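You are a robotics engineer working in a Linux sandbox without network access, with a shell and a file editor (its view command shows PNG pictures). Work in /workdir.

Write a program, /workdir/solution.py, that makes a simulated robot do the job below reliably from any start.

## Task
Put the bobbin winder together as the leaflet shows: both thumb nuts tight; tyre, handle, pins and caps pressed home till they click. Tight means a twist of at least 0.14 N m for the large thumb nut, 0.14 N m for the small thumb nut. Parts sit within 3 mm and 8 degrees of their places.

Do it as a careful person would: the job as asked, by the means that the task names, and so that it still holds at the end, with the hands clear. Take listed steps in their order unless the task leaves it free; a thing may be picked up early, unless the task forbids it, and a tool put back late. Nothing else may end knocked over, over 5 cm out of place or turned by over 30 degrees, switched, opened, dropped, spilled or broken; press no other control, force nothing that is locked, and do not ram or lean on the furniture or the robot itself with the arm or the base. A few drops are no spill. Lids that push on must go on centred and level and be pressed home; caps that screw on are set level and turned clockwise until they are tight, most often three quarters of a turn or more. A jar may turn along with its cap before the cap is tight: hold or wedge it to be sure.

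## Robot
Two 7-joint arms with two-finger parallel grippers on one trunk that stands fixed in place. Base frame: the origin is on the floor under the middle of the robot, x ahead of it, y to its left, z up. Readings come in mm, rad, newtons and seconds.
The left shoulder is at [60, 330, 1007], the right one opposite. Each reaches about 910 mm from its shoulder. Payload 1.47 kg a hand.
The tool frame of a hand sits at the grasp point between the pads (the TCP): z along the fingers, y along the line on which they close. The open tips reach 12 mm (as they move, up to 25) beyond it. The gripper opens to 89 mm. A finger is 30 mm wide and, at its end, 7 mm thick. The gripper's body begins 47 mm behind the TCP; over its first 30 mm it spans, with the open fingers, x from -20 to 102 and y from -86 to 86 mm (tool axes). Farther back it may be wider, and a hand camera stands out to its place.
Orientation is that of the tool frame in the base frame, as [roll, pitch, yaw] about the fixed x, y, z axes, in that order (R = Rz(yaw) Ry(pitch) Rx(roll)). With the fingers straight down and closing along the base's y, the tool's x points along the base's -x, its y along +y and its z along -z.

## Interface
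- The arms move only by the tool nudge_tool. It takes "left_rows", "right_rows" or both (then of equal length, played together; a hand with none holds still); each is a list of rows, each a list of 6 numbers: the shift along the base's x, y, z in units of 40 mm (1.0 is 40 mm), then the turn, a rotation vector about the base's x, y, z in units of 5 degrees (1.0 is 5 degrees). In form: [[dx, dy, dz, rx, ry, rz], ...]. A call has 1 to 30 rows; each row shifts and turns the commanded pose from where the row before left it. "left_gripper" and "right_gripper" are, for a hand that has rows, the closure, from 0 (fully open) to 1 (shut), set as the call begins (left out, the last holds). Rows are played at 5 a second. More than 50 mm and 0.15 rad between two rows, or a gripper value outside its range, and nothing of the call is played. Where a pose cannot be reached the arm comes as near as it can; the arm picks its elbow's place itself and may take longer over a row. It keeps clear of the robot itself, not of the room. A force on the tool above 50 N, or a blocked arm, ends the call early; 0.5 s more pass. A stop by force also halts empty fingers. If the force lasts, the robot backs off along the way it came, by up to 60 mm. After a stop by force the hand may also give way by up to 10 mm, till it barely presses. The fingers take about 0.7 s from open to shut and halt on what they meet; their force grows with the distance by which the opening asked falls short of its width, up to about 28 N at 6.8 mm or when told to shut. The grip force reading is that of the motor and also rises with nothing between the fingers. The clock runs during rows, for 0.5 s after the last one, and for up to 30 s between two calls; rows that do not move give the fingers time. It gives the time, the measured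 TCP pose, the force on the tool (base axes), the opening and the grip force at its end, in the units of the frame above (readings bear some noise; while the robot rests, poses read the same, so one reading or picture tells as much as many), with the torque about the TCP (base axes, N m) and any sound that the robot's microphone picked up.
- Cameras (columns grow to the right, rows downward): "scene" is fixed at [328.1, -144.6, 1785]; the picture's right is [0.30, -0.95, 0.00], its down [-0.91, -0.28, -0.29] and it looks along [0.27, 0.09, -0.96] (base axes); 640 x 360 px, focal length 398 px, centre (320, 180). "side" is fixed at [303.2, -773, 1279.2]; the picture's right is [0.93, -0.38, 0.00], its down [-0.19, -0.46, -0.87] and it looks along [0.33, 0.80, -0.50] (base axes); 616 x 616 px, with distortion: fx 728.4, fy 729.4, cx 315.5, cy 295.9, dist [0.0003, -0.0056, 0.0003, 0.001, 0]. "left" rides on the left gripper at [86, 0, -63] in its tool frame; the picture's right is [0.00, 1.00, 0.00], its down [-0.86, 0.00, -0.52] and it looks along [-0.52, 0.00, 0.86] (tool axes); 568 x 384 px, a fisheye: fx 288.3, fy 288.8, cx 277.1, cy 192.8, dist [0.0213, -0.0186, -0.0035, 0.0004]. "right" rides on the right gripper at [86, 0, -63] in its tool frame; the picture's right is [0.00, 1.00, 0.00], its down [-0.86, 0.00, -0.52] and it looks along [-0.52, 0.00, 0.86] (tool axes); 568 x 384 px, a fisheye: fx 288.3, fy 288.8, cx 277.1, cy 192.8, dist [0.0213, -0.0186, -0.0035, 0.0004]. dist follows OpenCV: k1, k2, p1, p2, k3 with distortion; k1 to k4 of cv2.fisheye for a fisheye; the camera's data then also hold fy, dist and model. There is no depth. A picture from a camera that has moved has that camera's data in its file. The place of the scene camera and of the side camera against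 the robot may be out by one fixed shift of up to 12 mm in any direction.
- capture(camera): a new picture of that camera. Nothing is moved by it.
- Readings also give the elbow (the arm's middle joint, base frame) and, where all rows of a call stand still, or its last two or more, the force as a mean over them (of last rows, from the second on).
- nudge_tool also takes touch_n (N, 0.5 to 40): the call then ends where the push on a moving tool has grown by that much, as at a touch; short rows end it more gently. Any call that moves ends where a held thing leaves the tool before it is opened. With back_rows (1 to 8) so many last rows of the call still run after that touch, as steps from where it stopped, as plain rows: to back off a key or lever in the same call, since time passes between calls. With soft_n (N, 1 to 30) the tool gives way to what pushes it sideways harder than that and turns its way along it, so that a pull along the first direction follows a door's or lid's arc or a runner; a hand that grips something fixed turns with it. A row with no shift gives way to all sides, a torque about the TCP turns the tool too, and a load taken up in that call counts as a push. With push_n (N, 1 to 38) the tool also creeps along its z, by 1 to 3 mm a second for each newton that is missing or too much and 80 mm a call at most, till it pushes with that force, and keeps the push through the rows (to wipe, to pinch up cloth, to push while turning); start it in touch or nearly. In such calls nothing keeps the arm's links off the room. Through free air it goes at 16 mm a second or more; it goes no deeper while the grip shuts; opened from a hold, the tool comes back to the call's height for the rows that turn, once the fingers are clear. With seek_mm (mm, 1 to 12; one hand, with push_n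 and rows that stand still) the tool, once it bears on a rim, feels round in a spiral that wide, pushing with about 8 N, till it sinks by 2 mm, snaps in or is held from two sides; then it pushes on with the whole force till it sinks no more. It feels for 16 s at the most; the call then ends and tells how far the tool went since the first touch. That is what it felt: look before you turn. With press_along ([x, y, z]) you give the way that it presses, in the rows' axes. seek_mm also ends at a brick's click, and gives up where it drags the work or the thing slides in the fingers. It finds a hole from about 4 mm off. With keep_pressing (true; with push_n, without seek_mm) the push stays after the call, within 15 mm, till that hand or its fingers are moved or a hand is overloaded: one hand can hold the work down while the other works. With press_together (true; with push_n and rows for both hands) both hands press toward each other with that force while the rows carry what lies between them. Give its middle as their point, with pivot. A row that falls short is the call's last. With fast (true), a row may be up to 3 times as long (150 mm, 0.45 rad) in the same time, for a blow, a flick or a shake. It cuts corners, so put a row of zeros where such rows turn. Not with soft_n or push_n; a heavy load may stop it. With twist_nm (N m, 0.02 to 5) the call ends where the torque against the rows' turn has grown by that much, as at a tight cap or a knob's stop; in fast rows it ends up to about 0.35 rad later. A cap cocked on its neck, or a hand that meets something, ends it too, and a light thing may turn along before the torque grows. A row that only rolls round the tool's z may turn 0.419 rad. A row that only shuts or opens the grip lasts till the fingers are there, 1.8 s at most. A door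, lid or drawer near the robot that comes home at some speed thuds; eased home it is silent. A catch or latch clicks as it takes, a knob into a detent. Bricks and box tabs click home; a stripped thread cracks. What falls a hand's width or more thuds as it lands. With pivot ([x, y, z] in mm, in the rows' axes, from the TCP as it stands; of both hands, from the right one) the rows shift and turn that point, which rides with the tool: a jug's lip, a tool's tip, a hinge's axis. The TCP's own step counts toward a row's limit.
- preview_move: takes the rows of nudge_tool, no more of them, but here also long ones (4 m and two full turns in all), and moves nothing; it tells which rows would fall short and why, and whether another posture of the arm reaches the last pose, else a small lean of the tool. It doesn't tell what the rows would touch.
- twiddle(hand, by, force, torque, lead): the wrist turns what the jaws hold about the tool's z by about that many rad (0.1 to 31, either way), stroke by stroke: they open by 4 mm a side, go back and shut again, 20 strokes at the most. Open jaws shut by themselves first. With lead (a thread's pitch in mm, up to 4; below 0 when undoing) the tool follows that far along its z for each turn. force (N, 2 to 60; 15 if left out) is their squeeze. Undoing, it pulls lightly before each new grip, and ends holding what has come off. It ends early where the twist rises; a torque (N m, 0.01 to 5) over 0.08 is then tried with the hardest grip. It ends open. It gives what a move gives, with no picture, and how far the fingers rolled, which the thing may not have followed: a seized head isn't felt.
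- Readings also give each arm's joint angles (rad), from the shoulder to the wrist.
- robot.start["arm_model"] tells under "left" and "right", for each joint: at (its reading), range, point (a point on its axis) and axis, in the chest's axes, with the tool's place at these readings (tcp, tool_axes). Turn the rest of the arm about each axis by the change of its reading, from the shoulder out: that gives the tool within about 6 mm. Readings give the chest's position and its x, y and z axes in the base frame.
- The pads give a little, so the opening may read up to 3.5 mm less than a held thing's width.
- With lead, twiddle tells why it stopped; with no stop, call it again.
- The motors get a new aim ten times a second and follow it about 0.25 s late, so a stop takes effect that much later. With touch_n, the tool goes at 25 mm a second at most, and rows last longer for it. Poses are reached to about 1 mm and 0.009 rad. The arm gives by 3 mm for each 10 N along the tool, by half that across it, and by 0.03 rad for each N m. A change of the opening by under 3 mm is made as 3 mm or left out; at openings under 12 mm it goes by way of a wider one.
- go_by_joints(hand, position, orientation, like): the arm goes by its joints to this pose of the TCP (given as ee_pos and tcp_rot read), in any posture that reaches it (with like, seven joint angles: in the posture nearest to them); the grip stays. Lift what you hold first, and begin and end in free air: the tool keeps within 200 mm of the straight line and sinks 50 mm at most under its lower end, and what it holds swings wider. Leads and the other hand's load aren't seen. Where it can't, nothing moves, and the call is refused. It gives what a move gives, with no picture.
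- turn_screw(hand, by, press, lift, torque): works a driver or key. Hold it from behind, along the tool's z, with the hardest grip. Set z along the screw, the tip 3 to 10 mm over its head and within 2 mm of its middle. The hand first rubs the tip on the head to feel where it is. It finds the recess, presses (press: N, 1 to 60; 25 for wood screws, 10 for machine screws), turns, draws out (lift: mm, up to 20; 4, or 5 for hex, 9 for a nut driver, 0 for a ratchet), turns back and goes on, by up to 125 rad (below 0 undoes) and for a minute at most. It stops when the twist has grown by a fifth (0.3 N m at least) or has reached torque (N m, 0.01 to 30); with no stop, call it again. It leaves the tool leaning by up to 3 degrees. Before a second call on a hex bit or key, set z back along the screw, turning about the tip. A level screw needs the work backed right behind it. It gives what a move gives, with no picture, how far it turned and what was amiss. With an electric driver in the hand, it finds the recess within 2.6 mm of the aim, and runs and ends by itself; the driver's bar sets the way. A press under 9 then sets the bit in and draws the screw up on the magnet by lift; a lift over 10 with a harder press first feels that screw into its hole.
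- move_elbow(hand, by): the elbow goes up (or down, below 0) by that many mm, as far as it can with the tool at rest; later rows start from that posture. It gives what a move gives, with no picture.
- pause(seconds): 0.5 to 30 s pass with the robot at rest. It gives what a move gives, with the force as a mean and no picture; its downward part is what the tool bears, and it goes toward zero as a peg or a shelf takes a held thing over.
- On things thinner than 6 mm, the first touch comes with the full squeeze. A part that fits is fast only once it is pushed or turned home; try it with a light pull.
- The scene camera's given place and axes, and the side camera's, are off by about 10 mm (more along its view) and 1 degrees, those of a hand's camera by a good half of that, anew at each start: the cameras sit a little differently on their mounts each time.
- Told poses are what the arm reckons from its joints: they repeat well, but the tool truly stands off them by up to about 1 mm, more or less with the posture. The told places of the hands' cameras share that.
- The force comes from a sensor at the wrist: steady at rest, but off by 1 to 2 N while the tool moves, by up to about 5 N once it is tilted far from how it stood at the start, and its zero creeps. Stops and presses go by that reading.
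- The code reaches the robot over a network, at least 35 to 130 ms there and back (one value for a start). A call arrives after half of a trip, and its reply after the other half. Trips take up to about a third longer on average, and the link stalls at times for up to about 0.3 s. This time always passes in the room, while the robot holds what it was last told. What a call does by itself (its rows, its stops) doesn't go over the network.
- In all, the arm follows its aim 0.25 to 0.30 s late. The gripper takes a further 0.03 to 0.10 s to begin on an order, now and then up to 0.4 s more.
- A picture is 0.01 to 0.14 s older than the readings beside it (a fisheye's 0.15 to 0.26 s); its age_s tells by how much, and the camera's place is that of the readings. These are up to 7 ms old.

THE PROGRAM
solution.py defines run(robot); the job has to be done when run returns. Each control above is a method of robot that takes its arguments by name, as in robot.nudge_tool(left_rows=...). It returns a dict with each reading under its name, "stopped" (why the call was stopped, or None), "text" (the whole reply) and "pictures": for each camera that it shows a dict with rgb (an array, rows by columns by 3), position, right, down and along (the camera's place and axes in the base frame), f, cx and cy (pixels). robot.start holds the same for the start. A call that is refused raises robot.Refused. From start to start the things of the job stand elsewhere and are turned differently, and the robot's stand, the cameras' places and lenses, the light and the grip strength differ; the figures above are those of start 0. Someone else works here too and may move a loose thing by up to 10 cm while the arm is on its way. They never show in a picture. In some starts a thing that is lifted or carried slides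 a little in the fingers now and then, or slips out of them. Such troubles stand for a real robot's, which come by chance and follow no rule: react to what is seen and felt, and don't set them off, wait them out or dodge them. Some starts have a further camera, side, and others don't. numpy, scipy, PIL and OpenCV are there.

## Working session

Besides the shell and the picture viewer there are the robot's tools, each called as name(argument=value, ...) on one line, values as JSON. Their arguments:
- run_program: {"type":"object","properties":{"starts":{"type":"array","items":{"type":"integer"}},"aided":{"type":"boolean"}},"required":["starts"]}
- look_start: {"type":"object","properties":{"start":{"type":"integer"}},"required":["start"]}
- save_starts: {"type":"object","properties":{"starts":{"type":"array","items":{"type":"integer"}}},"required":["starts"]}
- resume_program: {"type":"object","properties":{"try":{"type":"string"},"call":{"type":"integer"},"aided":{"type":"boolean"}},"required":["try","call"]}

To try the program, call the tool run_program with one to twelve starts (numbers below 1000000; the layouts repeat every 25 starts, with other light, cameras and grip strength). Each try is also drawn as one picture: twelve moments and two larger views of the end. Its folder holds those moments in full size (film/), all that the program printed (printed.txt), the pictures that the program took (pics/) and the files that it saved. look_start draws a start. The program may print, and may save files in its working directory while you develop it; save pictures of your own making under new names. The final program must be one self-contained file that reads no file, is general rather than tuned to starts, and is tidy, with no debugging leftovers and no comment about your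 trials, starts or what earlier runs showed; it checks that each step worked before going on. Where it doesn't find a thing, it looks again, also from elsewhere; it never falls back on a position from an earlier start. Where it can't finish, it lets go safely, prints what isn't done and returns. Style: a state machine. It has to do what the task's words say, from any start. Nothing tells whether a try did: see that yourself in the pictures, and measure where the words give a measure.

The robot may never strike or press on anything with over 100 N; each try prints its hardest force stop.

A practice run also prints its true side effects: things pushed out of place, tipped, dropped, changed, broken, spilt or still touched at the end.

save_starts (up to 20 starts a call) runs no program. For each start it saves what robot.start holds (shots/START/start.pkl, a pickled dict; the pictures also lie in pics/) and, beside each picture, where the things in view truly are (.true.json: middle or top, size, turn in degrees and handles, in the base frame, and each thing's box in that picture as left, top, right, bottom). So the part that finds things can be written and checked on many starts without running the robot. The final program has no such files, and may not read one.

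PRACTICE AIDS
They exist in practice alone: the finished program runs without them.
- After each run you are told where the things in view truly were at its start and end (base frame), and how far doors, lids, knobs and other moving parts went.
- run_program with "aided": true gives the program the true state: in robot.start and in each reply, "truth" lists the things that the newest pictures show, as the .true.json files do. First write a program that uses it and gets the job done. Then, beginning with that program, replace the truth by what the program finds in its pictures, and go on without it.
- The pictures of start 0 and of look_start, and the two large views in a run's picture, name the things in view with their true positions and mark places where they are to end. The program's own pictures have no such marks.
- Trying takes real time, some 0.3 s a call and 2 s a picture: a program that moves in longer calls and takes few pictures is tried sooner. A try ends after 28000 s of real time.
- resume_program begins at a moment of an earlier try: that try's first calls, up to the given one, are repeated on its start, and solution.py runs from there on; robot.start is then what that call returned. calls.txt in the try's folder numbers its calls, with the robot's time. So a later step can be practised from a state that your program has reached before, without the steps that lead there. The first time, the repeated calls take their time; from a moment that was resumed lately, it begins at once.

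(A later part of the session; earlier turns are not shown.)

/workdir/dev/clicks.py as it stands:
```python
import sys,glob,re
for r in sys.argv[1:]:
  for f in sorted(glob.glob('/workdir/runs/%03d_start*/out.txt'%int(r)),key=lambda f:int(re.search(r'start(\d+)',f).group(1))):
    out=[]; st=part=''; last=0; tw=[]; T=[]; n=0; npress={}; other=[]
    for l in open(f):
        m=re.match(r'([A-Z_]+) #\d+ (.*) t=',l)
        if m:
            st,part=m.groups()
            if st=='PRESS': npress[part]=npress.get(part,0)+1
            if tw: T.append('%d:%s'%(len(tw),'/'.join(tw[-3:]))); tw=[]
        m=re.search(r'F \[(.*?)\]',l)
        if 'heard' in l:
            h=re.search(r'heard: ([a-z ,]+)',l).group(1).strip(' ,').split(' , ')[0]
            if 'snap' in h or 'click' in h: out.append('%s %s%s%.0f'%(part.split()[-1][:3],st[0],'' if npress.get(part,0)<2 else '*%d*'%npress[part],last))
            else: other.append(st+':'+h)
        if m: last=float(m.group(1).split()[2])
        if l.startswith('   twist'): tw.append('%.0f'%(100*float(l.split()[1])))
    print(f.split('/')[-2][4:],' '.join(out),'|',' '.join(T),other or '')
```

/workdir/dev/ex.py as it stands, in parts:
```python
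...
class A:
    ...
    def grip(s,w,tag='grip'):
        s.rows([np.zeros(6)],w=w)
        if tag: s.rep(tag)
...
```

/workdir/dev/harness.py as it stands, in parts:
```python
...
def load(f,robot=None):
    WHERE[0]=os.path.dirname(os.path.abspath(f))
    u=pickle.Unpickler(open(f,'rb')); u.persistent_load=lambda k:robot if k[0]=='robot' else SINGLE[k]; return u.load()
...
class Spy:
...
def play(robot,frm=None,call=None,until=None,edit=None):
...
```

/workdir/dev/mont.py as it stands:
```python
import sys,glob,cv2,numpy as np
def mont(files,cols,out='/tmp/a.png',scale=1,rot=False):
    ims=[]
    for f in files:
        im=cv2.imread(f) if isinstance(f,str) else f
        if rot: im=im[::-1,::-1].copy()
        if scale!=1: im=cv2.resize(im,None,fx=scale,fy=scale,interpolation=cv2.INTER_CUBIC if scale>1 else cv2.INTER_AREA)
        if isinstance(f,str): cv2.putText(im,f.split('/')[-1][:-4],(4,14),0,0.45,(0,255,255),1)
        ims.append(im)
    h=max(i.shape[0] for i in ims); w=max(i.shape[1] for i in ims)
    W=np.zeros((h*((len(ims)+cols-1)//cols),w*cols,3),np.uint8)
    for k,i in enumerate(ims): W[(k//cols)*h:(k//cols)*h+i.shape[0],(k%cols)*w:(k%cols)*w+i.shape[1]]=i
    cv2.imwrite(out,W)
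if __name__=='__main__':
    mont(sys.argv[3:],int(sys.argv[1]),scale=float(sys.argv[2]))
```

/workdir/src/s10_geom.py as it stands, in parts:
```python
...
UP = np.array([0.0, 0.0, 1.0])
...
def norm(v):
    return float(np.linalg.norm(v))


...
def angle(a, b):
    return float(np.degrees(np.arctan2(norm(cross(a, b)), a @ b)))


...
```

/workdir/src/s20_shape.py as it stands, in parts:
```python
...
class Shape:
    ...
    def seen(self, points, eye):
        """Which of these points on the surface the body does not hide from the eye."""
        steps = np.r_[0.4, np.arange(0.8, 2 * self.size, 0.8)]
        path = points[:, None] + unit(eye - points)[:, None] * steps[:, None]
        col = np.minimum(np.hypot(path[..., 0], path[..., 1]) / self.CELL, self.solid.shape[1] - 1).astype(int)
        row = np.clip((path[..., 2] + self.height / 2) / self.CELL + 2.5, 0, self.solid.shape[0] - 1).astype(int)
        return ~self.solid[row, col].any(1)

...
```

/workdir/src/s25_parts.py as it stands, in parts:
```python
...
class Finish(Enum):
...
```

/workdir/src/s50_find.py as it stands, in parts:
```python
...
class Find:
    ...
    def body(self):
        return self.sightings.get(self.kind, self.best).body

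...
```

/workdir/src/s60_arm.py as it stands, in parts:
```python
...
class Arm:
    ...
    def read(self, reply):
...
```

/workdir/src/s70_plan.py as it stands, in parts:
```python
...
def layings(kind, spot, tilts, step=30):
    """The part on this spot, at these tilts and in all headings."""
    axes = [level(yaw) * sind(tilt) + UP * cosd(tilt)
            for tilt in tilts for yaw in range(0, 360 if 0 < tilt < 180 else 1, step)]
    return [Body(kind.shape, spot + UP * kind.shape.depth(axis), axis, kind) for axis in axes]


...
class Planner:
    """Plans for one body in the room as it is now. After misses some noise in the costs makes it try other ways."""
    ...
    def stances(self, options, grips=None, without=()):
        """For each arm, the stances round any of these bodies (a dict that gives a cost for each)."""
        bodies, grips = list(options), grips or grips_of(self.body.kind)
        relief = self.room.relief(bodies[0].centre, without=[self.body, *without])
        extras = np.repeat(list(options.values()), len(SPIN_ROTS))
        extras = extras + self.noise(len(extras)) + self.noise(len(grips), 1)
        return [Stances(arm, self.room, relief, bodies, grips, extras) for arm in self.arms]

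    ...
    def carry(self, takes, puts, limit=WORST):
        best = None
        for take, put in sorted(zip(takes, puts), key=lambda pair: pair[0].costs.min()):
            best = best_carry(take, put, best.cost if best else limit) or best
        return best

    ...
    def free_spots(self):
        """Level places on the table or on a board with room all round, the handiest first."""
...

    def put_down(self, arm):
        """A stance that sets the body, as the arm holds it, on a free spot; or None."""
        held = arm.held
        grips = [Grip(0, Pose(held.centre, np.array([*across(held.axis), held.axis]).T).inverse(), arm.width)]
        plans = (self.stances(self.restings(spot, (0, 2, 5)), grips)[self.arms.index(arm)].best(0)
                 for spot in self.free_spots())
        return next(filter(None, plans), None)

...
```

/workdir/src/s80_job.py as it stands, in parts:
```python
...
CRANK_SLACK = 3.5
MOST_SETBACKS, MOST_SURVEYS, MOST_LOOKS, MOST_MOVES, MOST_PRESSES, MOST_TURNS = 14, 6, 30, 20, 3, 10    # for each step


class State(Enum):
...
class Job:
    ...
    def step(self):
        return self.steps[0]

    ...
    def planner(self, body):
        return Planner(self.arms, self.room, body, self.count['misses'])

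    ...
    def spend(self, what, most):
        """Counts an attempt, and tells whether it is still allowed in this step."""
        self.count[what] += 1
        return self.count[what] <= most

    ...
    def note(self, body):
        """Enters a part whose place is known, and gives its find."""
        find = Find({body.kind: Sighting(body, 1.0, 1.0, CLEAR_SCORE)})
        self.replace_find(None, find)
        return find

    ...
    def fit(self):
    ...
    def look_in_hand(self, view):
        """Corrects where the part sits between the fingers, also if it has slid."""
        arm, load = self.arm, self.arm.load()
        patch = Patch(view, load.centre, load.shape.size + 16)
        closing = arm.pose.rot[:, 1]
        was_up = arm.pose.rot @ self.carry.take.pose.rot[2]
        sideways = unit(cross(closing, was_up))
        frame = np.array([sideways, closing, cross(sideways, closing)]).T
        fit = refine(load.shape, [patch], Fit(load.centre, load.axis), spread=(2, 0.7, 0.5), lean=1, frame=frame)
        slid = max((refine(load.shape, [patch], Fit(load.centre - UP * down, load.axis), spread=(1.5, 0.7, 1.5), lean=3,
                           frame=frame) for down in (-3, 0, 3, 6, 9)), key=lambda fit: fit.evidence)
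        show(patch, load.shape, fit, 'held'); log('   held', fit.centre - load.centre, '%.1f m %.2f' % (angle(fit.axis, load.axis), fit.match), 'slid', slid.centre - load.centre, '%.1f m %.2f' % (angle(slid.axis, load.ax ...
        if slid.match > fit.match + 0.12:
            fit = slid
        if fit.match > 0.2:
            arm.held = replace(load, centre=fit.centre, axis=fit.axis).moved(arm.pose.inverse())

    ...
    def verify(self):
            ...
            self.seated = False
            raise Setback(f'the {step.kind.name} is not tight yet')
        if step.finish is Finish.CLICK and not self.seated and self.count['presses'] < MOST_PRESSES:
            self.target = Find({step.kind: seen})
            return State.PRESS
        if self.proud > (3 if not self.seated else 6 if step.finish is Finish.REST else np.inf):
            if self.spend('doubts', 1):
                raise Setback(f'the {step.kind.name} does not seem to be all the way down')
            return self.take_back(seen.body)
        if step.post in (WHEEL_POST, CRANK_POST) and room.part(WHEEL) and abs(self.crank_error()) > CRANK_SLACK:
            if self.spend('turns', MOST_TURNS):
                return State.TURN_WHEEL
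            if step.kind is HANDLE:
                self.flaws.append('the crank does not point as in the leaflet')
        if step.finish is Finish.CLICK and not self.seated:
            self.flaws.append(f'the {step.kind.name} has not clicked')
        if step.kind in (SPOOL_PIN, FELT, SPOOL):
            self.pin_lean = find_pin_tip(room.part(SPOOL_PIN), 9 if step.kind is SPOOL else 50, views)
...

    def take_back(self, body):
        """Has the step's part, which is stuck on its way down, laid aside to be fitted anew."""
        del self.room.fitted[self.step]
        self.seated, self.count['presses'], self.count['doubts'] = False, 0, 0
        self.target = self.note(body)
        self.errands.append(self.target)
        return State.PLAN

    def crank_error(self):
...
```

View /tmp/a.png

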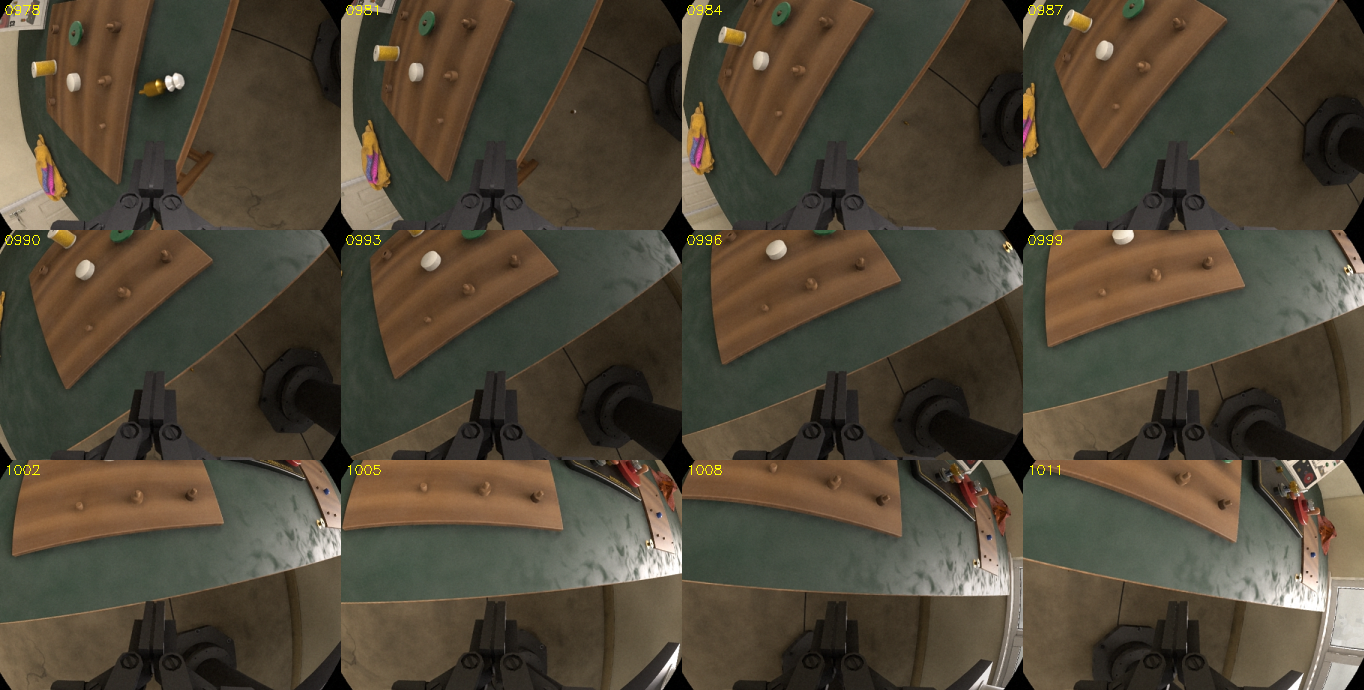

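```bash
cd /workdir; ls runs/038_start60/ck | awk '$1>"0520" && $1<"0600"'; cat > solution.py <<'E'
import sys; sys.path.insert(0,'/workdir/dev')
from harness import *
def run(robot):
    do=Spy.do
    def d(s,name,a):
        r=do(s,name,a)
        for t in r.get('truth') or []:
            if 'tyre' in t['name'] or 'spindle' in t['name']: print('      T',s.n+1,{k:v for k,v in t.items() if k in('name','centre','tilt','yaw','size')})
        return r
    Spy.do=d
    play(robot,frm=(38,60),call=535,until=lambda job,state: state is State.PRESS or job.step.kind is not TYRE)
E
```

```text
0525_INSPECT.pkl
0535_PLAN.pkl
0545_FIT.pkl
0570_VERIFY.pkl
0582_PRESS.pkl
```

resume_program(try="038_start60", call=535, aided=true)

```text
start 60: the program ran to its end; ended at 783 s after 49 calls; force stops 0; side effects: none; picture: runs/042_start60/film.png
truly, at the start (base frame, mm): brass spacer middle [625.0, 29.0, 745.0], turned 18.0 degrees; brass spacer middle [535.0, 44.0, 745.0], turned -27.0 degrees; bobbin spindle middle [565.0, -177.0, 761.0], turned 48.0 degrees; brass bobbin middle [587.0, -519.0, 746.0], turned -142.0 degrees; drive wheel middle [755.0, -452.0, 761.0], turned -71.0 degrees; tension disc middle [602.0, 130.0, 758.0], turned -90.0 degrees; tension disc middle [602.0, 190.0, 758.0], turned -90.0 degrees; tension spring middle [532.0, 157.0, 746.0], turned -176.0 degrees; felt pad middle [677.0, 145.0, 758.0], turned -90.0 degrees; cotton spool middle [772.0, 215.0, 769.0], turned -90.0 degrees; rubber tyre middle [560.0, -341.0, 750.0], turned -108.0 degrees; bobbin cap middle [672.0, -310.0, 755.0], turned -90.0 degrees; large thumb nut middle [509.0, -183.0, 747.0], turned -134.0 degrees; crank handle middle [543.0, -251.0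, 748.0], turned -85.0 degrees; small thumb nut middle [685.0, 413.0, 746.0], turned -82.0 degrees; spool pin middle [579.0, -86.0, 748.0], turned -161.0 degrees
truly, at the end (base frame, mm): brass spacer middle [737.0, -59.0, 761.0], turned -5.0 degrees; brass spacer middle [737.0, -120.0, 761.0], turned -109.0 degrees; bobbin spindle middle [737.0, -59.0, 787.0], turned 47.0 degrees; brass bobbin middle [587.0, -519.0, 746.0], turned -142.0 degrees; drive wheel middle [755.0, -452.0, 761.0], turned -71.0 degrees; tension disc middle [602.0, 130.0, 758.0], turned -90.0 degrees; tension disc middle [602.0, 190.0, 758.0], turned -90.0 degrees; tension spring middle [532.0, 157.0, 746.0], turned -176.0 degrees; felt pad middle [677.0, 145.0, 758.0], turned -90.0 degrees; cotton spool middle [772.0, 215.0, 769.0], turned -90.0 degrees; rubber tyre middle [738.0, -59.0, 772.0], turned 15.0 degrees; bobbin cap middle [672.0, -310.0, 755.0], turned -90.0 degrees; large thumb nut middle [509.0, -183.0, 747.0], turned -134.0 degrees; crank handle middle [543.0, -251.0, 748.0], turned -85.0 degrees; small thumb nut middle [685.0, 413.0, 746.0], turned -82.0 degrees; spool pin middle [579.0, -86.0, 748.0], turned -161.0 degrees
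```

```bash
cd /workdir; cat runs/042_start60/out.txt | cut -c1-220; python dev/mont.py 2 1.3 runs/038_start60/v/0432.png runs/038_start60/v/0535.png
```

```text
PLAN #535 rubber tyre t=0 cpu=0
PICK #535 rubber tyre t=0 cpu=1
      T 536 {'name': 'bobbin spindle', 'centre': [737.0, -59.0, 787.0], 'size': [26.0, 25.0, 43.0], 'yaw': 48.0, 'tilt': 0}
      T 536 {'name': 'rubber tyre', 'centre': [585.0, -17.0, 744.0], 'size': [30.0, 29.0, 9.0], 'yaw': 37.0, 'tilt': 180}
      T 537 {'name': 'bobbin spindle', 'centre': [737.0, -59.0, 787.0], 'size': [26.0, 25.0, 43.0], 'yaw': 48.0, 'tilt': 0}
      T 537 {'name': 'rubber tyre', 'centre': [585.0, -17.0, 744.0], 'size': [30.0, 29.0, 9.0], 'yaw': 37.0, 'tilt': 180}
  carry 2.3 grip 1.8 [r l10 to14 y0 top o38 c0.5] [r l10 to1 y0 top o38 c0.1]
      T 538 {'name': 'bobbin spindle', 'centre': [737.0, -59.0, 787.0], 'size': [26.0, 25.0, 43.0], 'yaw': 48.0, 'tilt': 0}
      T 538 {'name': 'rubber tyre', 'centre': [585.0, -17.0, 744.0], 'size': [30.0, 29.0, 9.0], 'yaw': 37.0, 'tilt': 180}
      T 539 {'name': 'bobbin spindle', 'centre': [737.0, -59.0, 787.0], 'size': [26.0, 25.0, 43.0], 'yaw': 48.0, 'tilt': 0}
      T 539 {'name': 'rubber tyre', 'centre': [585.0, -17.0, 744.0], 'size': [30.0, 29.0, 9.0], 'yaw': 37.0, 'tilt': 180}
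      T 540 {'name': 'bobbin spindle', 'centre': [737.0, -59.0, 787.0], 'size': [26.0, 25.0, 43.0], 'yaw': 48.0, 'tilt': 0}
      T 540 {'name': 'rubber tyre', 'centre': [585.0, -17.0, 744.0], 'size': [30.0, 29.0, 9.0], 'yaw': 37.0, 'tilt': 180}
      T 541 {'name': 'bobbin spindle', 'centre': [737.0, -59.0, 787.0], 'size': [26.0, 25.0, 43.0], 'yaw': 48.0, 'tilt': 0}
      T 541 {'name': 'rubber tyre', 'centre': [585.0, -17.0, 744.0], 'size': [30.0, 29.0, 9.0], 'yaw': 37.0, 'tilt': 180}
   hover [-0.12 -0.05  0.06] 0.73 90
      T 542 {'name': 'bobbin spindle', 'centre': [737.0, -59.0, 787.0], 'size': [26.0, 25.0, 43.0], 'yaw': 48.0, 'tilt': 0}
      T 542 {'name': 'rubber tyre', 'centre': [585.0, -17.0, 744.0], 'size': [30.0, 29.0, 9.0], 'yaw': 37.0, 'tilt': 180}
    #542 tcp [-153.2   44.    18.2] F [0.4 0.  0.2] w 38.1 {'touch_n': 6} 
      T 543 {'name': 'bobbin spindle', 'centre': [737.0, -59.0, 787.0], 'size': [26.0, 25.0, 43.0], 'yaw': 48.0, 'tilt': 0}
      T 543 {'name': 'rubber tyre', 'centre': [585.0, -17.0, 744.0], 'size': [30.0, 29.0, 9.0], 'yaw': 37.0, 'tilt': 180}
    #543 tcp [-152.4   42.2   11.5] F [0.3 0.1 0.3] w 38.1 {'touch_n': 4} 
      T 544 {'name': 'bobbin spindle', 'centre': [737.0, -59.0, 787.0], 'size': [26.0, 25.0, 43.0], 'yaw': 48.0, 'tilt': 0}
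      T 544 {'name': 'rubber tyre', 'centre': [586.0, -17.0, 745.0], 'size': [30.0, 29.0, 9.0], 'yaw': 37.0, 'tilt': 180}
    #544 tcp [-152.    42.    11.8] F [ 0.5 -0.3  0.7] w 29.7  
      T 545 {'name': 'bobbin spindle', 'centre': [737.0, -59.0, 787.0], 'size': [26.0, 25.0, 43.0], 'yaw': 48.0, 'tilt': 0}
      T 545 {'name': 'rubber tyre', 'centre': [586.0, -17.0, 790.0], 'size': [30.0, 29.0, 9.0], 'yaw': 37.0, 'tilt': 180}
FIT #545 rubber tyre t=738 cpu=1
      T 546 {'name': 'bobbin spindle', 'centre': [737.0, -59.0, 787.0], 'size': [26.0, 25.0, 43.0], 'yaw': 48.0, 'tilt': 0}
      T 546 {'name': 'rubber tyre', 'centre': [738.0, -59.0, 843.0], 'size': [30.0, 29.0, 9.0], 'yaw': 15.0, 'tilt': 180}
      T 547 {'name': 'bobbin spindle', 'centre': [737.0, -59.0, 787.0], 'size': [26.0, 25.0, 43.0], 'yaw': 48.0, 'tilt': 0}
      T 547 {'name': 'rubber tyre', 'centre': [738.0, -58.0, 806.0], 'size': [30.0, 29.0, 9.0], 'yaw': 14.0, 'tilt': 180}
      T 548 {'name': 'bobbin spindle', 'centre': [737.0, -59.0, 787.0], 'size': [26.0, 25.0, 43.0], 'yaw': 48.0, 'tilt': 0}
      T 548 {'name': 'rubber tyre', 'centre': [738.0, -58.0, 806.0], 'size': [30.0, 29.0, 9.0], 'yaw': 14.0, 'tilt': 180}
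      T 549 {'name': 'bobbin spindle', 'centre': [737.0, -59.0, 787.0], 'size': [26.0, 25.0, 43.0], 'yaw': 48.0, 'tilt': 0}
      T 549 {'name': 'rubber tyre', 'centre': [738.0, -58.0, 806.0], 'size': [30.0, 29.0, 9.0], 'yaw': 14.0, 'tilt': 180}
   base 85 [736.69 -59.48 755.28] -0.07
   held [ 0.01 -0.16 -0.36] 0.4 m 0.48 slid [-1.37 -0.81 -2.52] 4.4 m 0.61
      T 550 {'name': 'bobbin spindle', 'centre': [737.0, -59.0, 787.0], 'size': [26.0, 25.0, 43.0], 'yaw': 48.0, 'tilt': 0}
      T 550 {'name': 'rubber tyre', 'centre': [738.0, -59.0, 802.0], 'size': [30.0, 29.0, 9.0], 'yaw': 14.0, 'tilt': 175}
      T 551 {'name': 'bobbin spindle', 'centre': [737.0, -59.0, 787.0], 'size': [26.0, 25.0, 43.0], 'yaw': 48.0, 'tilt': 0}
      T 551 {'name': 'rubber tyre', 'centre': [737.0, -58.0, 797.0], 'size': [30.0, 29.0, 9.0], 'yaw': 14.0, 'tilt': 176}
      T 552 {'name': 'bobbin spindle', 'centre': [737.0, -59.0, 787.0], 'size': [26.0, 25.0, 43.0], 'yaw': 48.0, 'tilt': 0}
      T 552 {'name': 'rubber tyre', 'centre': [738.0, -58.0, 792.0], 'size': [30.0, 29.0, 9.0], 'yaw': 14.0, 'tilt': 176}
    #552 foot [ 0.4  1.  28.8] F [-0.6 -0.6  3.2] w 29.7 {'touch_n': 4} 
      T 553 {'name': 'bobbin spindle', 'centre': [737.0, -59.0, 787.0], 'size': [26.0, 25.0, 43.0], 'yaw': 48.0, 'tilt': 0}
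      T 553 {'name': 'rubber tyre', 'centre': [738.0, -59.0, 795.0], 'size': [30.0, 29.0, 9.0], 'yaw': 14.0, 'tilt': 176}
      T 554 {'name': 'bobbin spindle', 'centre': [737.0, -59.0, 787.0], 'size': [26.0, 25.0, 43.0], 'yaw': 48.0, 'tilt': 0}
      T 554 {'name': 'rubber tyre', 'centre': [740.0, -58.0, 798.0], 'size': [30.0, 29.0, 9.0], 'yaw': 14.0, 'tilt': 176}
      T 555 {'name': 'bobbin spindle', 'centre': [737.0, -59.0, 787.0], 'size': [26.0, 25.0, 43.0], 'yaw': 48.0, 'tilt': 0}
      T 555 {'name': 'rubber tyre', 'centre': [740.0, -58.0, 792.0], 'size': [30.0, 29.0, 9.0], 'yaw': 14.0, 'tilt': 176}
    #555 foot [ 2.4  1.  29.2] F [-0.2 -0.1  3.1] w 29.7 {'touch_n': 4} 
      T 556 {'name': 'bobbin spindle', 'centre': [737.0, -59.0, 787.0], 'size': [26.0, 25.0, 43.0], 'yaw': 48.0, 'tilt': 0}
      T 556 {'name': 'rubber tyre', 'centre': [740.0, -58.0, 795.0], 'size': [30.0, 29.0, 9.0], 'yaw': 14.0, 'tilt': 176}
      T 557 {'name': 'bobbin spindle', 'centre': [737.0, -59.0, 787.0], 'size': [26.0, 25.0, 43.0], 'yaw': 48.0, 'tilt': 0}
      T 557 {'name': 'rubber tyre', 'centre': [738.0, -57.0, 797.0], 'size': [30.0, 29.0, 9.0], 'yaw': 14.0, 'tilt': 176}
      T 558 {'name': 'bobbin spindle', 'centre': [737.0, -59.0, 787.0], 'size': [26.0, 25.0, 43.0], 'yaw': 48.0, 'tilt': 0}
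      T 558 {'name': 'rubber tyre', 'centre': [739.0, -57.0, 792.0], 'size': [30.0, 29.0, 9.0], 'yaw': 14.0, 'tilt': 176}
    #558 foot [ 1.1  2.  29.2] F [-0.5  0.3  3.1] w 29.7 {'touch_n': 4} 
      T 559 {'name': 'bobbin spindle', 'centre': [737.0, -59.0, 787.0], 'size': [26.0, 25.0, 43.0], 'yaw': 48.0, 'tilt': 0}
      T 559 {'name': 'rubber tyre', 'centre': [739.0, -57.0, 795.0], 'size': [30.0, 29.0, 9.0], 'yaw': 14.0, 'tilt': 176}
      T 560 {'name': 'bobbin spindle', 'centre': [737.0, -59.0, 787.0], 'size': [26.0, 25.0, 43.0], 'yaw': 48.0, 'tilt': 0}
      T 560 {'name': 'rubber tyre', 'centre': [737.0, -57.0, 797.0], 'size': [30.0, 29.0, 9.0], 'yaw': 14.0, 'tilt': 176}
      T 561 {'name': 'bobbin spindle', 'centre': [737.0, -59.0, 787.0], 'size': [26.0, 25.0, 43.0], 'yaw': 48.0, 'tilt': 0}
      T 561 {'name': 'rubber tyre', 'centre': [738.0, -57.0, 792.0], 'size': [30.0, 29.0, 9.0], 'yaw': 14.0, 'tilt': 176}
    #561 foot [-0.3  2.2 28.7] F [0.4 0.1 0.9] w 29.7 {'touch_n': 4} 
      T 562 {'name': 'bobbin spindle', 'centre': [737.0, -59.0, 787.0], 'size': [26.0, 25.0, 43.0], 'yaw': 48.0, 'tilt': 0}
      T 562 {'name': 'rubber tyre', 'centre': [737.0, -57.0, 796.0], 'size': [30.0, 29.0, 9.0], 'yaw': 14.0, 'tilt': 176}
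      T 563 {'name': 'bobbin spindle', 'centre': [737.0, -59.0, 787.0], 'size': [26.0, 25.0, 43.0], 'yaw': 48.0, 'tilt': 0}
      T 563 {'name': 'rubber tyre', 'centre': [737.0, -59.0, 798.0], 'size': [30.0, 29.0, 9.0], 'yaw': 14.0, 'tilt': 176}
      T 564 {'name': 'bobbin spindle', 'centre': [737.0, -59.0, 787.0], 'size': [26.0, 25.0, 43.0], 'yaw': 48.0, 'tilt': 0}
      T 564 {'name': 'rubber tyre', 'centre': [737.0, -58.0, 791.0], 'size': [30.0, 29.0, 9.0], 'yaw': 14.0, 'tilt': 176}
    #564 foot [-1.2  0.7 27.7] F [0.2 0.2 0.5] w 29.7 {'touch_n': 4} 
      T 565 {'name': 'bobbin spindle', 'centre': [737.0, -59.0, 787.0], 'size': [26.0, 25.0, 43.0], 'yaw': 47.0, 'tilt': 0}
      T 565 {'name': 'rubber tyre', 'centre': [737.0, -59.0, 790.0], 'size': [30.0, 29.0, 9.0], 'yaw': 15.0, 'tilt': 178}
    #565 foot [-0.6  0.7 27.3] F [ 0.1 -0.2  0.9] w 29.7 {'touch_n': 6} stopped in row 2 (right hand): TOUCH
      T 566 {'name': 'bobbin spindle', 'centre': [737.0, -59.0, 787.0], 'size': [26.0, 25.0, 43.0], 'yaw': 47.0, 'tilt': 0}
      T 566 {'name': 'rubber tyre', 'centre': [737.0, -59.0, 787.0], 'size': [30.0, 29.0, 9.0], 'yaw': 15.0, 'tilt': 178}
      T 567 {'name': 'bobbin spindle', 'centre': [737.0, -59.0, 787.0], 'size': [26.0, 25.0, 43.0], 'yaw': 47.0, 'tilt': 0}
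      T 567 {'name': 'rubber tyre', 'centre': [737.0, -59.0, 785.0], 'size': [30.0, 29.0, 9.0], 'yaw': 15.0, 'tilt': 178}
      T 568 {'name': 'bobbin spindle', 'centre': [737.0, -59.0, 787.0], 'size': [26.0, 25.0, 43.0], 'yaw': 47.0, 'tilt': 0}
      T 568 {'name': 'rubber tyre', 'centre': [737.0, -59.0, 783.0], 'size': [30.0, 29.0, 9.0], 'yaw': 15.0, 'tilt': 178}
      T 569 {'name': 'bobbin spindle', 'centre': [737.0, -59.0, 787.0], 'size': [26.0, 25.0, 43.0], 'yaw': 47.0, 'tilt': 0}
      T 569 {'name': 'rubber tyre', 'centre': [737.0, -59.0, 780.0], 'size': [30.0, 29.0, 9.0], 'yaw': 15.0, 'tilt': 178}
      T 570 {'name': 'bobbin spindle', 'centre': [737.0, -59.0, 787.0], 'size': [26.0, 25.0, 43.0], 'yaw': 47.0, 'tilt': 0}
      T 570 {'name': 'rubber tyre', 'centre': [737.0, -59.0, 777.0], 'size': [30.0, 29.0, 9.0], 'yaw': 15.0, 'tilt': 178}
      T 571 {'name': 'bobbin spindle', 'centre': [737.0, -59.0, 787.0], 'size': [26.0, 25.0, 43.0], 'yaw': 47.0, 'tilt': 0}
      T 571 {'name': 'rubber tyre', 'centre': [738.0, -59.0, 775.0], 'size': [30.0, 29.0, 9.0], 'yaw': 15.0, 'tilt': 178}
      T 572 {'name': 'bobbin spindle', 'centre': [737.0, -59.0, 787.0], 'size': [26.0, 25.0, 43.0], 'yaw': 47.0, 'tilt': 0}
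      T 572 {'name': 'rubber tyre', 'centre': [738.0, -59.0, 773.0], 'size': [30.0, 29.0, 9.0], 'yaw': 15.0, 'tilt': 178}
      T 573 {'name': 'bobbin spindle', 'centre': [737.0, -59.0, 787.0], 'size': [26.0, 25.0, 43.0], 'yaw': 47.0, 'tilt': 0}
      T 573 {'name': 'rubber tyre', 'centre': [738.0, -59.0, 772.0], 'size': [30.0, 29.0, 9.0], 'yaw': 15.0, 'tilt': 180}
      T 574 {'name': 'bobbin spindle', 'centre': [737.0, -59.0, 787.0], 'size': [26.0, 25.0, 43.0], 'yaw': 47.0, 'tilt': 0}
      T 574 {'name': 'rubber tyre', 'centre': [738.0, -59.0, 772.0], 'size': [30.0, 29.0, 9.0], 'yaw': 15.0, 'tilt': 180}
VERIFY #574 rubber tyre t=773 cpu=2
      T 575 {'name': 'bobbin spindle', 'centre': [737.0, -59.0, 787.0], 'size': [26.0, 25.0, 43.0], 'yaw': 47.0, 'tilt': 0}
      T 575 {'name': 'rubber tyre', 'centre': [738.0, -59.0, 772.0], 'size': [30.0, 29.0, 9.0], 'yaw': 15.0, 'tilt': 180}
      T 576 {'name': 'bobbin spindle', 'centre': [737.0, -59.0, 787.0], 'size': [26.0, 25.0, 43.0], 'yaw': 47.0, 'tilt': 0}
      T 576 {'name': 'rubber tyre', 'centre': [738.0, -59.0, 772.0], 'size': [30.0, 29.0, 9.0], 'yaw': 15.0, 'tilt': 180}
    #576 tcp [ -0.8  -0.3 110.1] F [0.3 0.  0.2] w 0.0  
      T 577 {'name': 'bobbin spindle', 'centre': [737.0, -59.0, 787.0], 'size': [26.0, 25.0, 43.0], 'yaw': 47.0, 'tilt': 0}
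      T 577 {'name': 'rubber tyre', 'centre': [738.0, -59.0, 772.0], 'size': [30.0, 29.0, 9.0], 'yaw': 15.0, 'tilt': 180}
      T 578 {'name': 'bobbin spindle', 'centre': [737.0, -59.0, 787.0], 'size': [26.0, 25.0, 43.0], 'yaw': 47.0, 'tilt': 0}
      T 578 {'name': 'rubber tyre', 'centre': [738.0, -59.0, 772.0], 'size': [30.0, 29.0, 9.0], 'yaw': 15.0, 'tilt': 180}
      T 579 {'name': 'bobbin spindle', 'centre': [737.0, -59.0, 787.0], 'size': [26.0, 25.0, 43.0], 'yaw': 47.0, 'tilt': 0}
      T 579 {'name': 'rubber tyre', 'centre': [738.0, -59.0, 772.0], 'size': [30.0, 29.0, 9.0], 'yaw': 15.0, 'tilt': 180}
      T 580 {'name': 'bobbin spindle', 'centre': [737.0, -59.0, 787.0], 'size': [26.0, 25.0, 43.0], 'yaw': 47.0, 'tilt': 0}
      T 580 {'name': 'rubber tyre', 'centre': [738.0, -59.0, 772.0], 'size': [30.0, 29.0, 9.0], 'yaw': 15.0, 'tilt': 180}
      T 581 {'name': 'bobbin spindle', 'centre': [737.0, -59.0, 787.0], 'size': [26.0, 25.0, 43.0], 'yaw': 47.0, 'tilt': 0}
      T 581 {'name': 'rubber tyre', 'centre': [738.0, -59.0, 772.0], 'size': [30.0, 29.0, 9.0], 'yaw': 15.0, 'tilt': 180}
      T 582 {'name': 'bobbin spindle', 'centre': [737.0, -59.0, 787.0], 'size': [26.0, 25.0, 43.0], 'yaw': 47.0, 'tilt': 0}
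      T 582 {'name': 'rubber tyre', 'centre': [738.0, -59.0, 772.0], 'size': [30.0, 29.0, 9.0], 'yaw': 15.0, 'tilt': 180}
      T 583 {'name': 'bobbin spindle', 'centre': [737.0, -59.0, 787.0], 'size': [26.0, 25.0, 43.0], 'yaw': 47.0, 'tilt': 0}
      T 583 {'name': 'rubber tyre', 'centre': [738.0, -59.0, 772.0], 'size': [30.0, 29.0, 9.0], 'yaw': 15.0, 'tilt': 180}
      T 584 {'name': 'bobbin spindle', 'centre': [737.0, -59.0, 787.0], 'size': [26.0, 25.0, 43.0], 'yaw': 47.0, 'tilt': 0}
      T 584 {'name': 'rubber tyre', 'centre': [738.0, -59.0, 772.0], 'size': [30.0, 29.0, 9.0], 'yaw': 15.0, 'tilt': 180}
   base 74 [737.05 -59.51 755.28] -0.16
   on post [(-0.1, 1, 0.35, 0.47), (-0.1, 1, 0.35, 0.47)]
PRESS #584 rubber tyre t=783 cpu=2
END t=783 cpu=2
```

View /tmp/a.png

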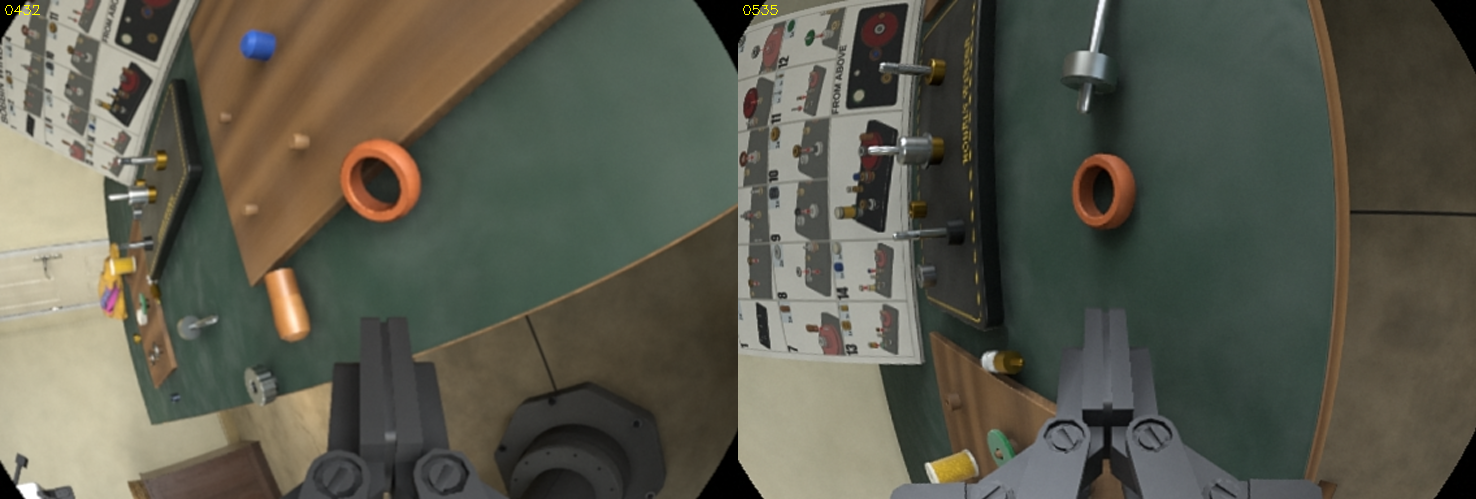

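```bash
cd /workdir; python - <<'E'
import cv2
im=cv2.imread('runs/042_start60/fits.png'); print(im.shape); a=cv2.resize(im[:,:340],None,fx=3,fy=3,interpolation=cv2.INTER_CUBIC)
b=cv2.imread('runs/042_start60/v/0549.png'); b=cv2.resize(b[190:360,190:360],None,fx=3,fy=3,interpolation=cv2.INTER_CUBIC)
import numpy as np
cv2.imwrite('/tmp/a.png',np.hstack([a[:510],b]))
E
grep -h -A2 "^FIT" runs/0{29,38}_start*/out.txt | awk '/^FIT/{n=$3" "$4} /held/{print n, $0}' | python -c "
import sys,re,collections,numpy as np
D=collections.defaultdict(list)
for l in sys.stdin:
    n=l.split('held')[0].strip(); n=re.sub(r' t=.*','',n); v=[float(x) for x in re.findall(r'-?\d+\.?\d*(?:e[-+]\d+)?',l.split('held')[1])]
    D[n].append(v)
np.set_printoptions(precision=2,suppress=True,linewidth=200)
for n,v in D.items():
    v=np.array(v); w=v[:,9]>v[:,4]+0.12
    print(n,len(v),'match %.2f'%np.median(v[:,4]),'gain med %.2f'%np.median(v[:,9]-v[:,4]),'wins',w.sum())
    for r in v[w]: print('     ',r)
"
```

```text
(170, 1700, 3)
spacer 49 match 0.48 gain med 0.08 wins 15
      [-0.19  0.01 -0.08  0.2   0.32 -2.33 -0.3  -8.25  1.6   0.52]
      [ 0.37  0.22  0.02  0.1   0.49 -0.66  0.03 -3.07  3.8   0.62]
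      [ 0.8   0.23 -0.09  0.2   0.48 -1.37 -0.5  -2.91  3.1   0.66]
      [ 0.36  0.09 -0.08  0.1   0.41 -1.14  0.77 -3.04  3.3   0.64]
      [ 0.68  0.23 -0.04  0.1   0.45 -1.66 -0.63 -2.9   3.3   0.62]
      [-0.01 -0.33 -0.05  0.1   0.35 -0.01 -0.09  2.67  0.5   0.51]
      [-0.6  -0.27 -0.1   0.1   0.53 -1.95 -1.23 -2.3   0.9   0.67]
      [ 0.9  -0.04 -0.16  0.1   0.47 -0.64 -0.32 -3.    3.1   0.69]
      [-0.19 -0.29  0.01  0.    0.51 -1.52 -0.9  -2.96  2.8   0.68]
      [ 0.15  0.12 -0.01  0.1   0.31  0.31  0.02  3.03  1.    0.45]
      [-0.32 -0.45 -0.15  0.    0.42 -1.95 -0.91 -2.31  1.6   0.6 ]
      [ 0.13 -0.03 -0.07  0.4   0.47 -0.98 -0.5  -2.32  3.4   0.62]
      [-0.16 -0.1  -0.03  0.1   0.49 -0.68 -0.59 -2.38  4.3   0.66]
      [-0.35 -0.48 -0.02  0.1   0.46 -2.13 -1.03 -2.81  1.6   0.66]
      [-1.06  0.67 -0.1   0.3   0.47 -2.44  1.25 -2.53  0.6   0.61]
bobbin spindle 24 match 0.46 gain med 0.03 wins 0
rubber tyre 24 match 0.53 gain med 0.05 wins 1
      [-0.18  0.04 -0.11  0.3   0.37 -1.68  0.15 -2.71  1.    0.5 ]
drive wheel 24 match 0.51 gain med 0.01 wins 0
large thumb 24 match 0.37 gain med 0.07 wins 0
tension disc 48 match 0.59 gain med 0.01 wins 0
tension spring 25 match 0.36 gain med 0.03 wins 4
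      [-0.33 -0.2  -0.03  0.3   0.31 -0.24 -0.58 -2.38  1.5   0.48]
      [ 0.47 -0.59 -0.02  0.1   0.26 -0.64  0.28 -2.85  2.    0.43]
      [-0.28 -0.23 -0.03  0.    0.27 -0.15  0.23 -5.92  0.8   0.42]
      [-0.81 -0.05  0.03  0.    0.3  -0.04 -0.26 -3.16  2.1   0.5 ]
small thumb 24 match 0.43 gain med 0.02 wins 1
      [ 0.81  0.18 -0.15  0.1   0.35 -0.64 -0.51 -0.87  3.5   0.5 ]
spool pin 24 match 0.50 gain med 0.01 wins 0
thread guide 21 match 0.38 gain med 0.02 wins 0
felt pad 23 match 0.51 gain med 0.06 wins 0
brass bobbin 23 match 0.62 gain med 0.06 wins 3
      [-0.25 -0.13  0.08  0.4   0.43  0.3   0.39  3.09  5.2   0.61]
      [ 0.02 -0.21 -0.15  0.5   0.55 -1.13 -0.54 -2.21  3.3   0.7 ]
      [0.29 0.24 0.03 0.7  0.51 0.86 0.8  3.38 5.3  0.66]
cotton spool 23 match 0.58 gain med 0.01 wins 0
bobbin cap 23 match 0.51 gain med 0.06 wins 2
      [ 0.5   0.03 -0.08  0.3   0.38 -1.93 -0.85 -4.84  0.1   0.57]
      [ 0.39 -0.05 -0.07  0.3   0.35 -2.08 -1.16 -4.95  0.9   0.57]
spool cap 23 match 0.48 gain med 0.01 wins 0Traceback (most recent call last):
  File "<string>", line 9, in <module>
    v=np.array(v); w=v[:,9]>v[:,4]+0.12
                     ~^^^^^
IndexError: index 9 is out of bounds for axis 1 with size 0
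```

View /tmp/a.png

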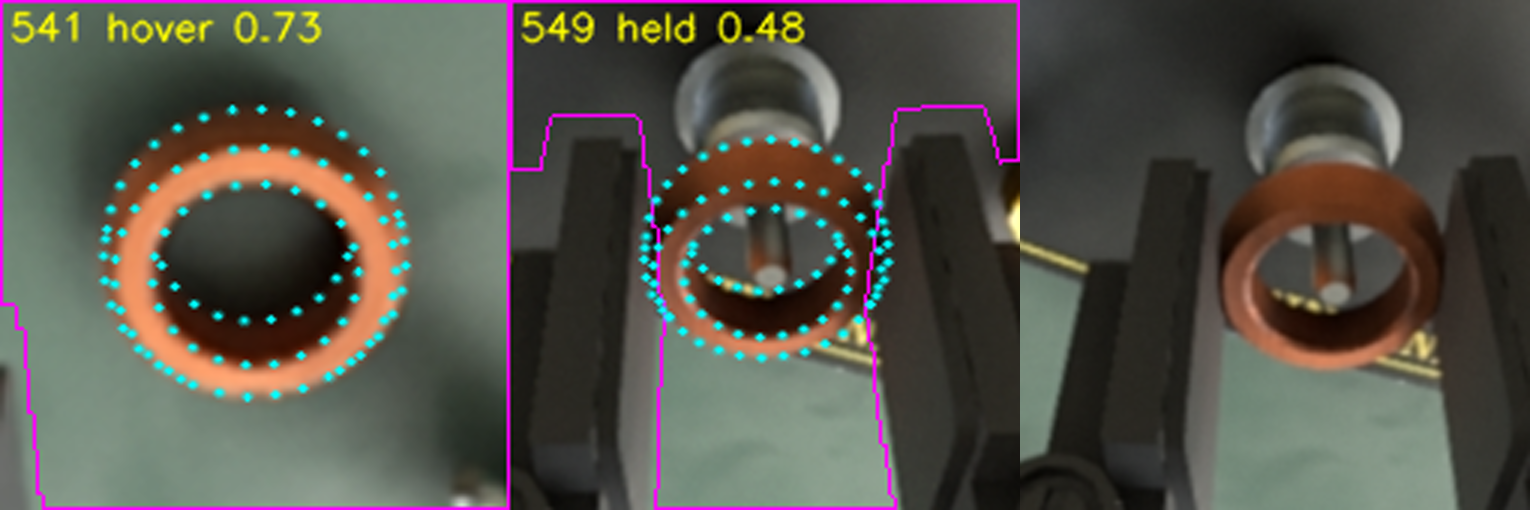

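```bash
cd /workdir; cat > /tmp/ed.py <<'E'
def sub(p,a,b):
    s=open('/workdir/src/'+p).read(); assert s.count(a)==1,(p,a,s.count(a)); open('/workdir/src/'+p,'w').write(s.replace(a,b))
E
cp /tmp/ed.py dev/ed.py; python - <<'E'
import sys; sys.path.insert(0,'dev')
from ed import sub
sub('s80_job.py',"""spread=(1.5, 0.7, 1.5), lean=3,""","""spread=(1.5, 0.7, 1.5), lean=1,""")
sub('s80_job.py',"""        if slid.match > fit.match + 0.12:
""","""        if slid.match > fit.match + (0.12 if norm(slid.centre - load.centre) > 4 else 0.25):
""")
sub('s80_job.py',"""            return self.take_back(seen.body)
""","""            return self.take_back(seen.body, Planner.aside)
        if step.finish is Finish.CLICK and not self.seated and step.kind.reversible and self.spend('flips', MOST_FLIPS):
            return self.take_back(seat, Planner.turn_over)  # its faces look alike, but only one of them catches
""")
sub('s80_job.py','''    def take_back(self, body):
        """Has the step's part, which is stuck on its way down, laid aside to be fitted anew."""
''','''    def take_back(self, body, plan):
        """Has the step's part lifted off its post and laid down by this plan, to be fitted anew."""
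''')
sub('s80_job.py',"""        self.target = self.note(body)
        self.errands.append(self.target)
        return State.PLAN
""","""        self.target = self.note(body)
        self.carry = plan(self.planner(body))
        return State.PICK if self.carry else State.INSPECT
""")
sub('s80_job.py',"""MOST_SETBACKS, MOST_SURVEYS, MOST_LOOKS, MOST_MOVES, MOST_PRESSES, MOST_TURNS = 14, 6, 30, 20, 3, 10    # for each step
""","""MOST_SETBACKS, MOST_SURVEYS, MOST_LOOKS, MOST_MOVES = 14, 6, 30, 20     # for each step
MOST_PRESSES, MOST_FLIPS, MOST_TURNS = 3, 4, 10
""")
sub('s70_plan.py','''    def put_down(self, arm):
''','''    def turn_over(self):
        """A carry that leaves the part on its edge, tipped so that it falls onto its other face; or None."""
        takes = self.stances({replace(self.body, axis=-self.body.axis): 0})
        for spot in self.free_spots():
            tipped = {body: tilt / 4 - 15 for tilt in range(60, 91, 5) for body in layings(self.body.kind, spot, [tilt])}
            plan = self.carry(takes, self.stances(tipped), self.WORST + 8)
            if plan:
                return plan
        return None

    def put_down(self, arm):
''')
E
cat > dev/t31.py <<'E'
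import sys,time; sys.path[:0]=['src','dev']
from harness import *
class R: pass
for k,c in ((60,667),):
    job,st=load(glob.glob('runs/038_start%d/ck/%04d_*'%(k,c))[0],R())
    t=time.time(); b=job.room.fitted[job.step]; print(TYRE.shape.rests,TYRE.shape.tipping,job.take_back(b,Planner.turn_over)); c=job.carry
    print(time.time()-t,c.cost,c.take.grip.cost,c.take,c.put,angle(c.put.body.axis,UP),c.put.body.centre)
for k in range(50,62):
    fs=[f for f in sorted(glob.glob('runs/038_start%d/ck/0*_VERIFY.pkl'%k))][3:4]
    job,st=load(fs[0],R()); assert job.step.kind is TYRE
    t=time.time(); b=job.room.fitted[job.step]; job.take_back(b,Planner.turn_over); c=job.carry
    print(k,'%.0f'%(time.time()-t),c and (round(c.cost,1),round(c.take.grip.cost,1),c.take,c.put,round(angle(c.put.body.axis,UP)),c.put.body.centre))
E
python dev/t31.py; python dev/clicks.py 38 | cut -c1-250
```

```text
[0.0, 180.0] 71.93952806380082 State.PICK
2.483288049697876 11.722753737670134 0.8925206405937177 [r l60 to-7 y0 top o38 c5.3] [r l45 to-62 y-0 low o38 c5.6] 75.0 [606.     1.   754.36]
50 2 (11.8, 0.9, [l l60 to28 y0 top o38 c5.5], [l l45 to111 y-0 low o38 c5.5], 75, array([607.  , 135.  , 755.44]))
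51 2 (11.7, 0.9, [r l60 to-11 y0 top o38 c5.3], [r l45 to-95 y-0 low o38 c5.5], 75, array([605.  ,  30.  , 754.39]))
52 2 (11.7, 0.9, [r l60 to-11 y0 top o38 c5.3], [r l45 to-86 y-0 low o38 c5.5], 75, array([605.  , -80.  , 754.29]))
53 2 (11.9, 0.9, [l l60 to28 y0 top o38 c5.5], [l l45 to112 y-0 low o38 c5.5], 75, array([618.  , 121.  , 755.09]))
54 2 (11.7, 0.9, [r l60 to-11 y0 top o38 c5.3], [r l45 to-92 y-0 low o38 c5.5], 75, array([606.  ,  -8.  , 754.57]))
55 2 (11.7, 0.9, [r l60 to-11 y0 top o38 c5.3], [r l45 to-92 y-0 low o38 c5.5], 75, array([605. ,  -9. , 754.6]))
56 2 (11.8, 0.9, [r l60 to-11 y0 top o38 c5.3], [r l45 to-61 y-0 low o38 c5.6], 75, array([607.  , -20.  , 755.16]))
57 2 (11.7, 0.9, [r l60 to-11 y0 top o38 c5.3], [r l45 to-92 y-0 low o38 c5.5], 75, array([607.  , -11.  , 755.18]))
58 2 (11.7, 0.9, [r l60 to-16 y0 top o38 c5.3], [r l45 to-98 y-0 low o38 c5.5], 75, array([555.  ,  40.  , 755.02]))
59 2 (11.9, 0.9, [r l60 to-17 y0 top o38 c5.5], [r l45 to-69 y-0 low o38 c5.5], 75, array([605., 100., 755.]))
start50 tyr P21 han P14 pin F15 gui F20 cap P*2*22 cap F18 | 3:-8/25/17 3:-9/22/23 
start51 tyr F17 han F10 pin F18 gui F17 cap F13 cap P24 | 5:18/20/21 3:-16/23/29 
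start52 tyr F21 han F19 pin F20 gui F14 cap P14 cap F21 | 3:-17/18/22 12:13/19/22 
start53 tyr F17 han F12 pin F17 gui F17 cap P23 cap F17 | 3:-6/27/35 7:15/20/23 
start54 tyr F16 han F11 pin F9 gui F10 cap F17 cap F20 | 9:17/21/22 4:21/17/29 
start55 tyr P23 han F7 pin F18 gui F13 cap F9 cap F15 | 4:18/18/22 8:17/22/23 
start56 tyr P27 han F10 pin F14 gui F17 cap P13 cap F24 | 6:18/21/23 4:20/20/22 
start57 tyr P24 han F11 pin F13 gui F18 cap P9 cap F10 | 4:19/21/24 9:16/19/26 
start58 tyr F22 han F8 pin F14 | 14:17/22/23 5:17/20/22 ['INSPECT:thud', 'INSPECT:thud, thud']
start59 tyr P24 han F7 pin F16 gui F11 cap F22 cap F22 | 8:18/14/27 7:17/22/22 
start60 han F8 pin F25 gui F12 cap F21 cap F15 | 6:18/20/22 6:16/17/24 
start61 tyr F19 han F5 pin F22 gui F16 cap F16 cap F18 | 3:-17/23/22 11:18/19/22 Traceback (most recent call last):
  File "/workdir/dev/t31.py", line 10, in <module>
    job,st=load(fs[0],R()); assert job.step.kind is TYRE
                                   ^^^^^^^^^^^^^^^^^^^^^
AssertionError
```

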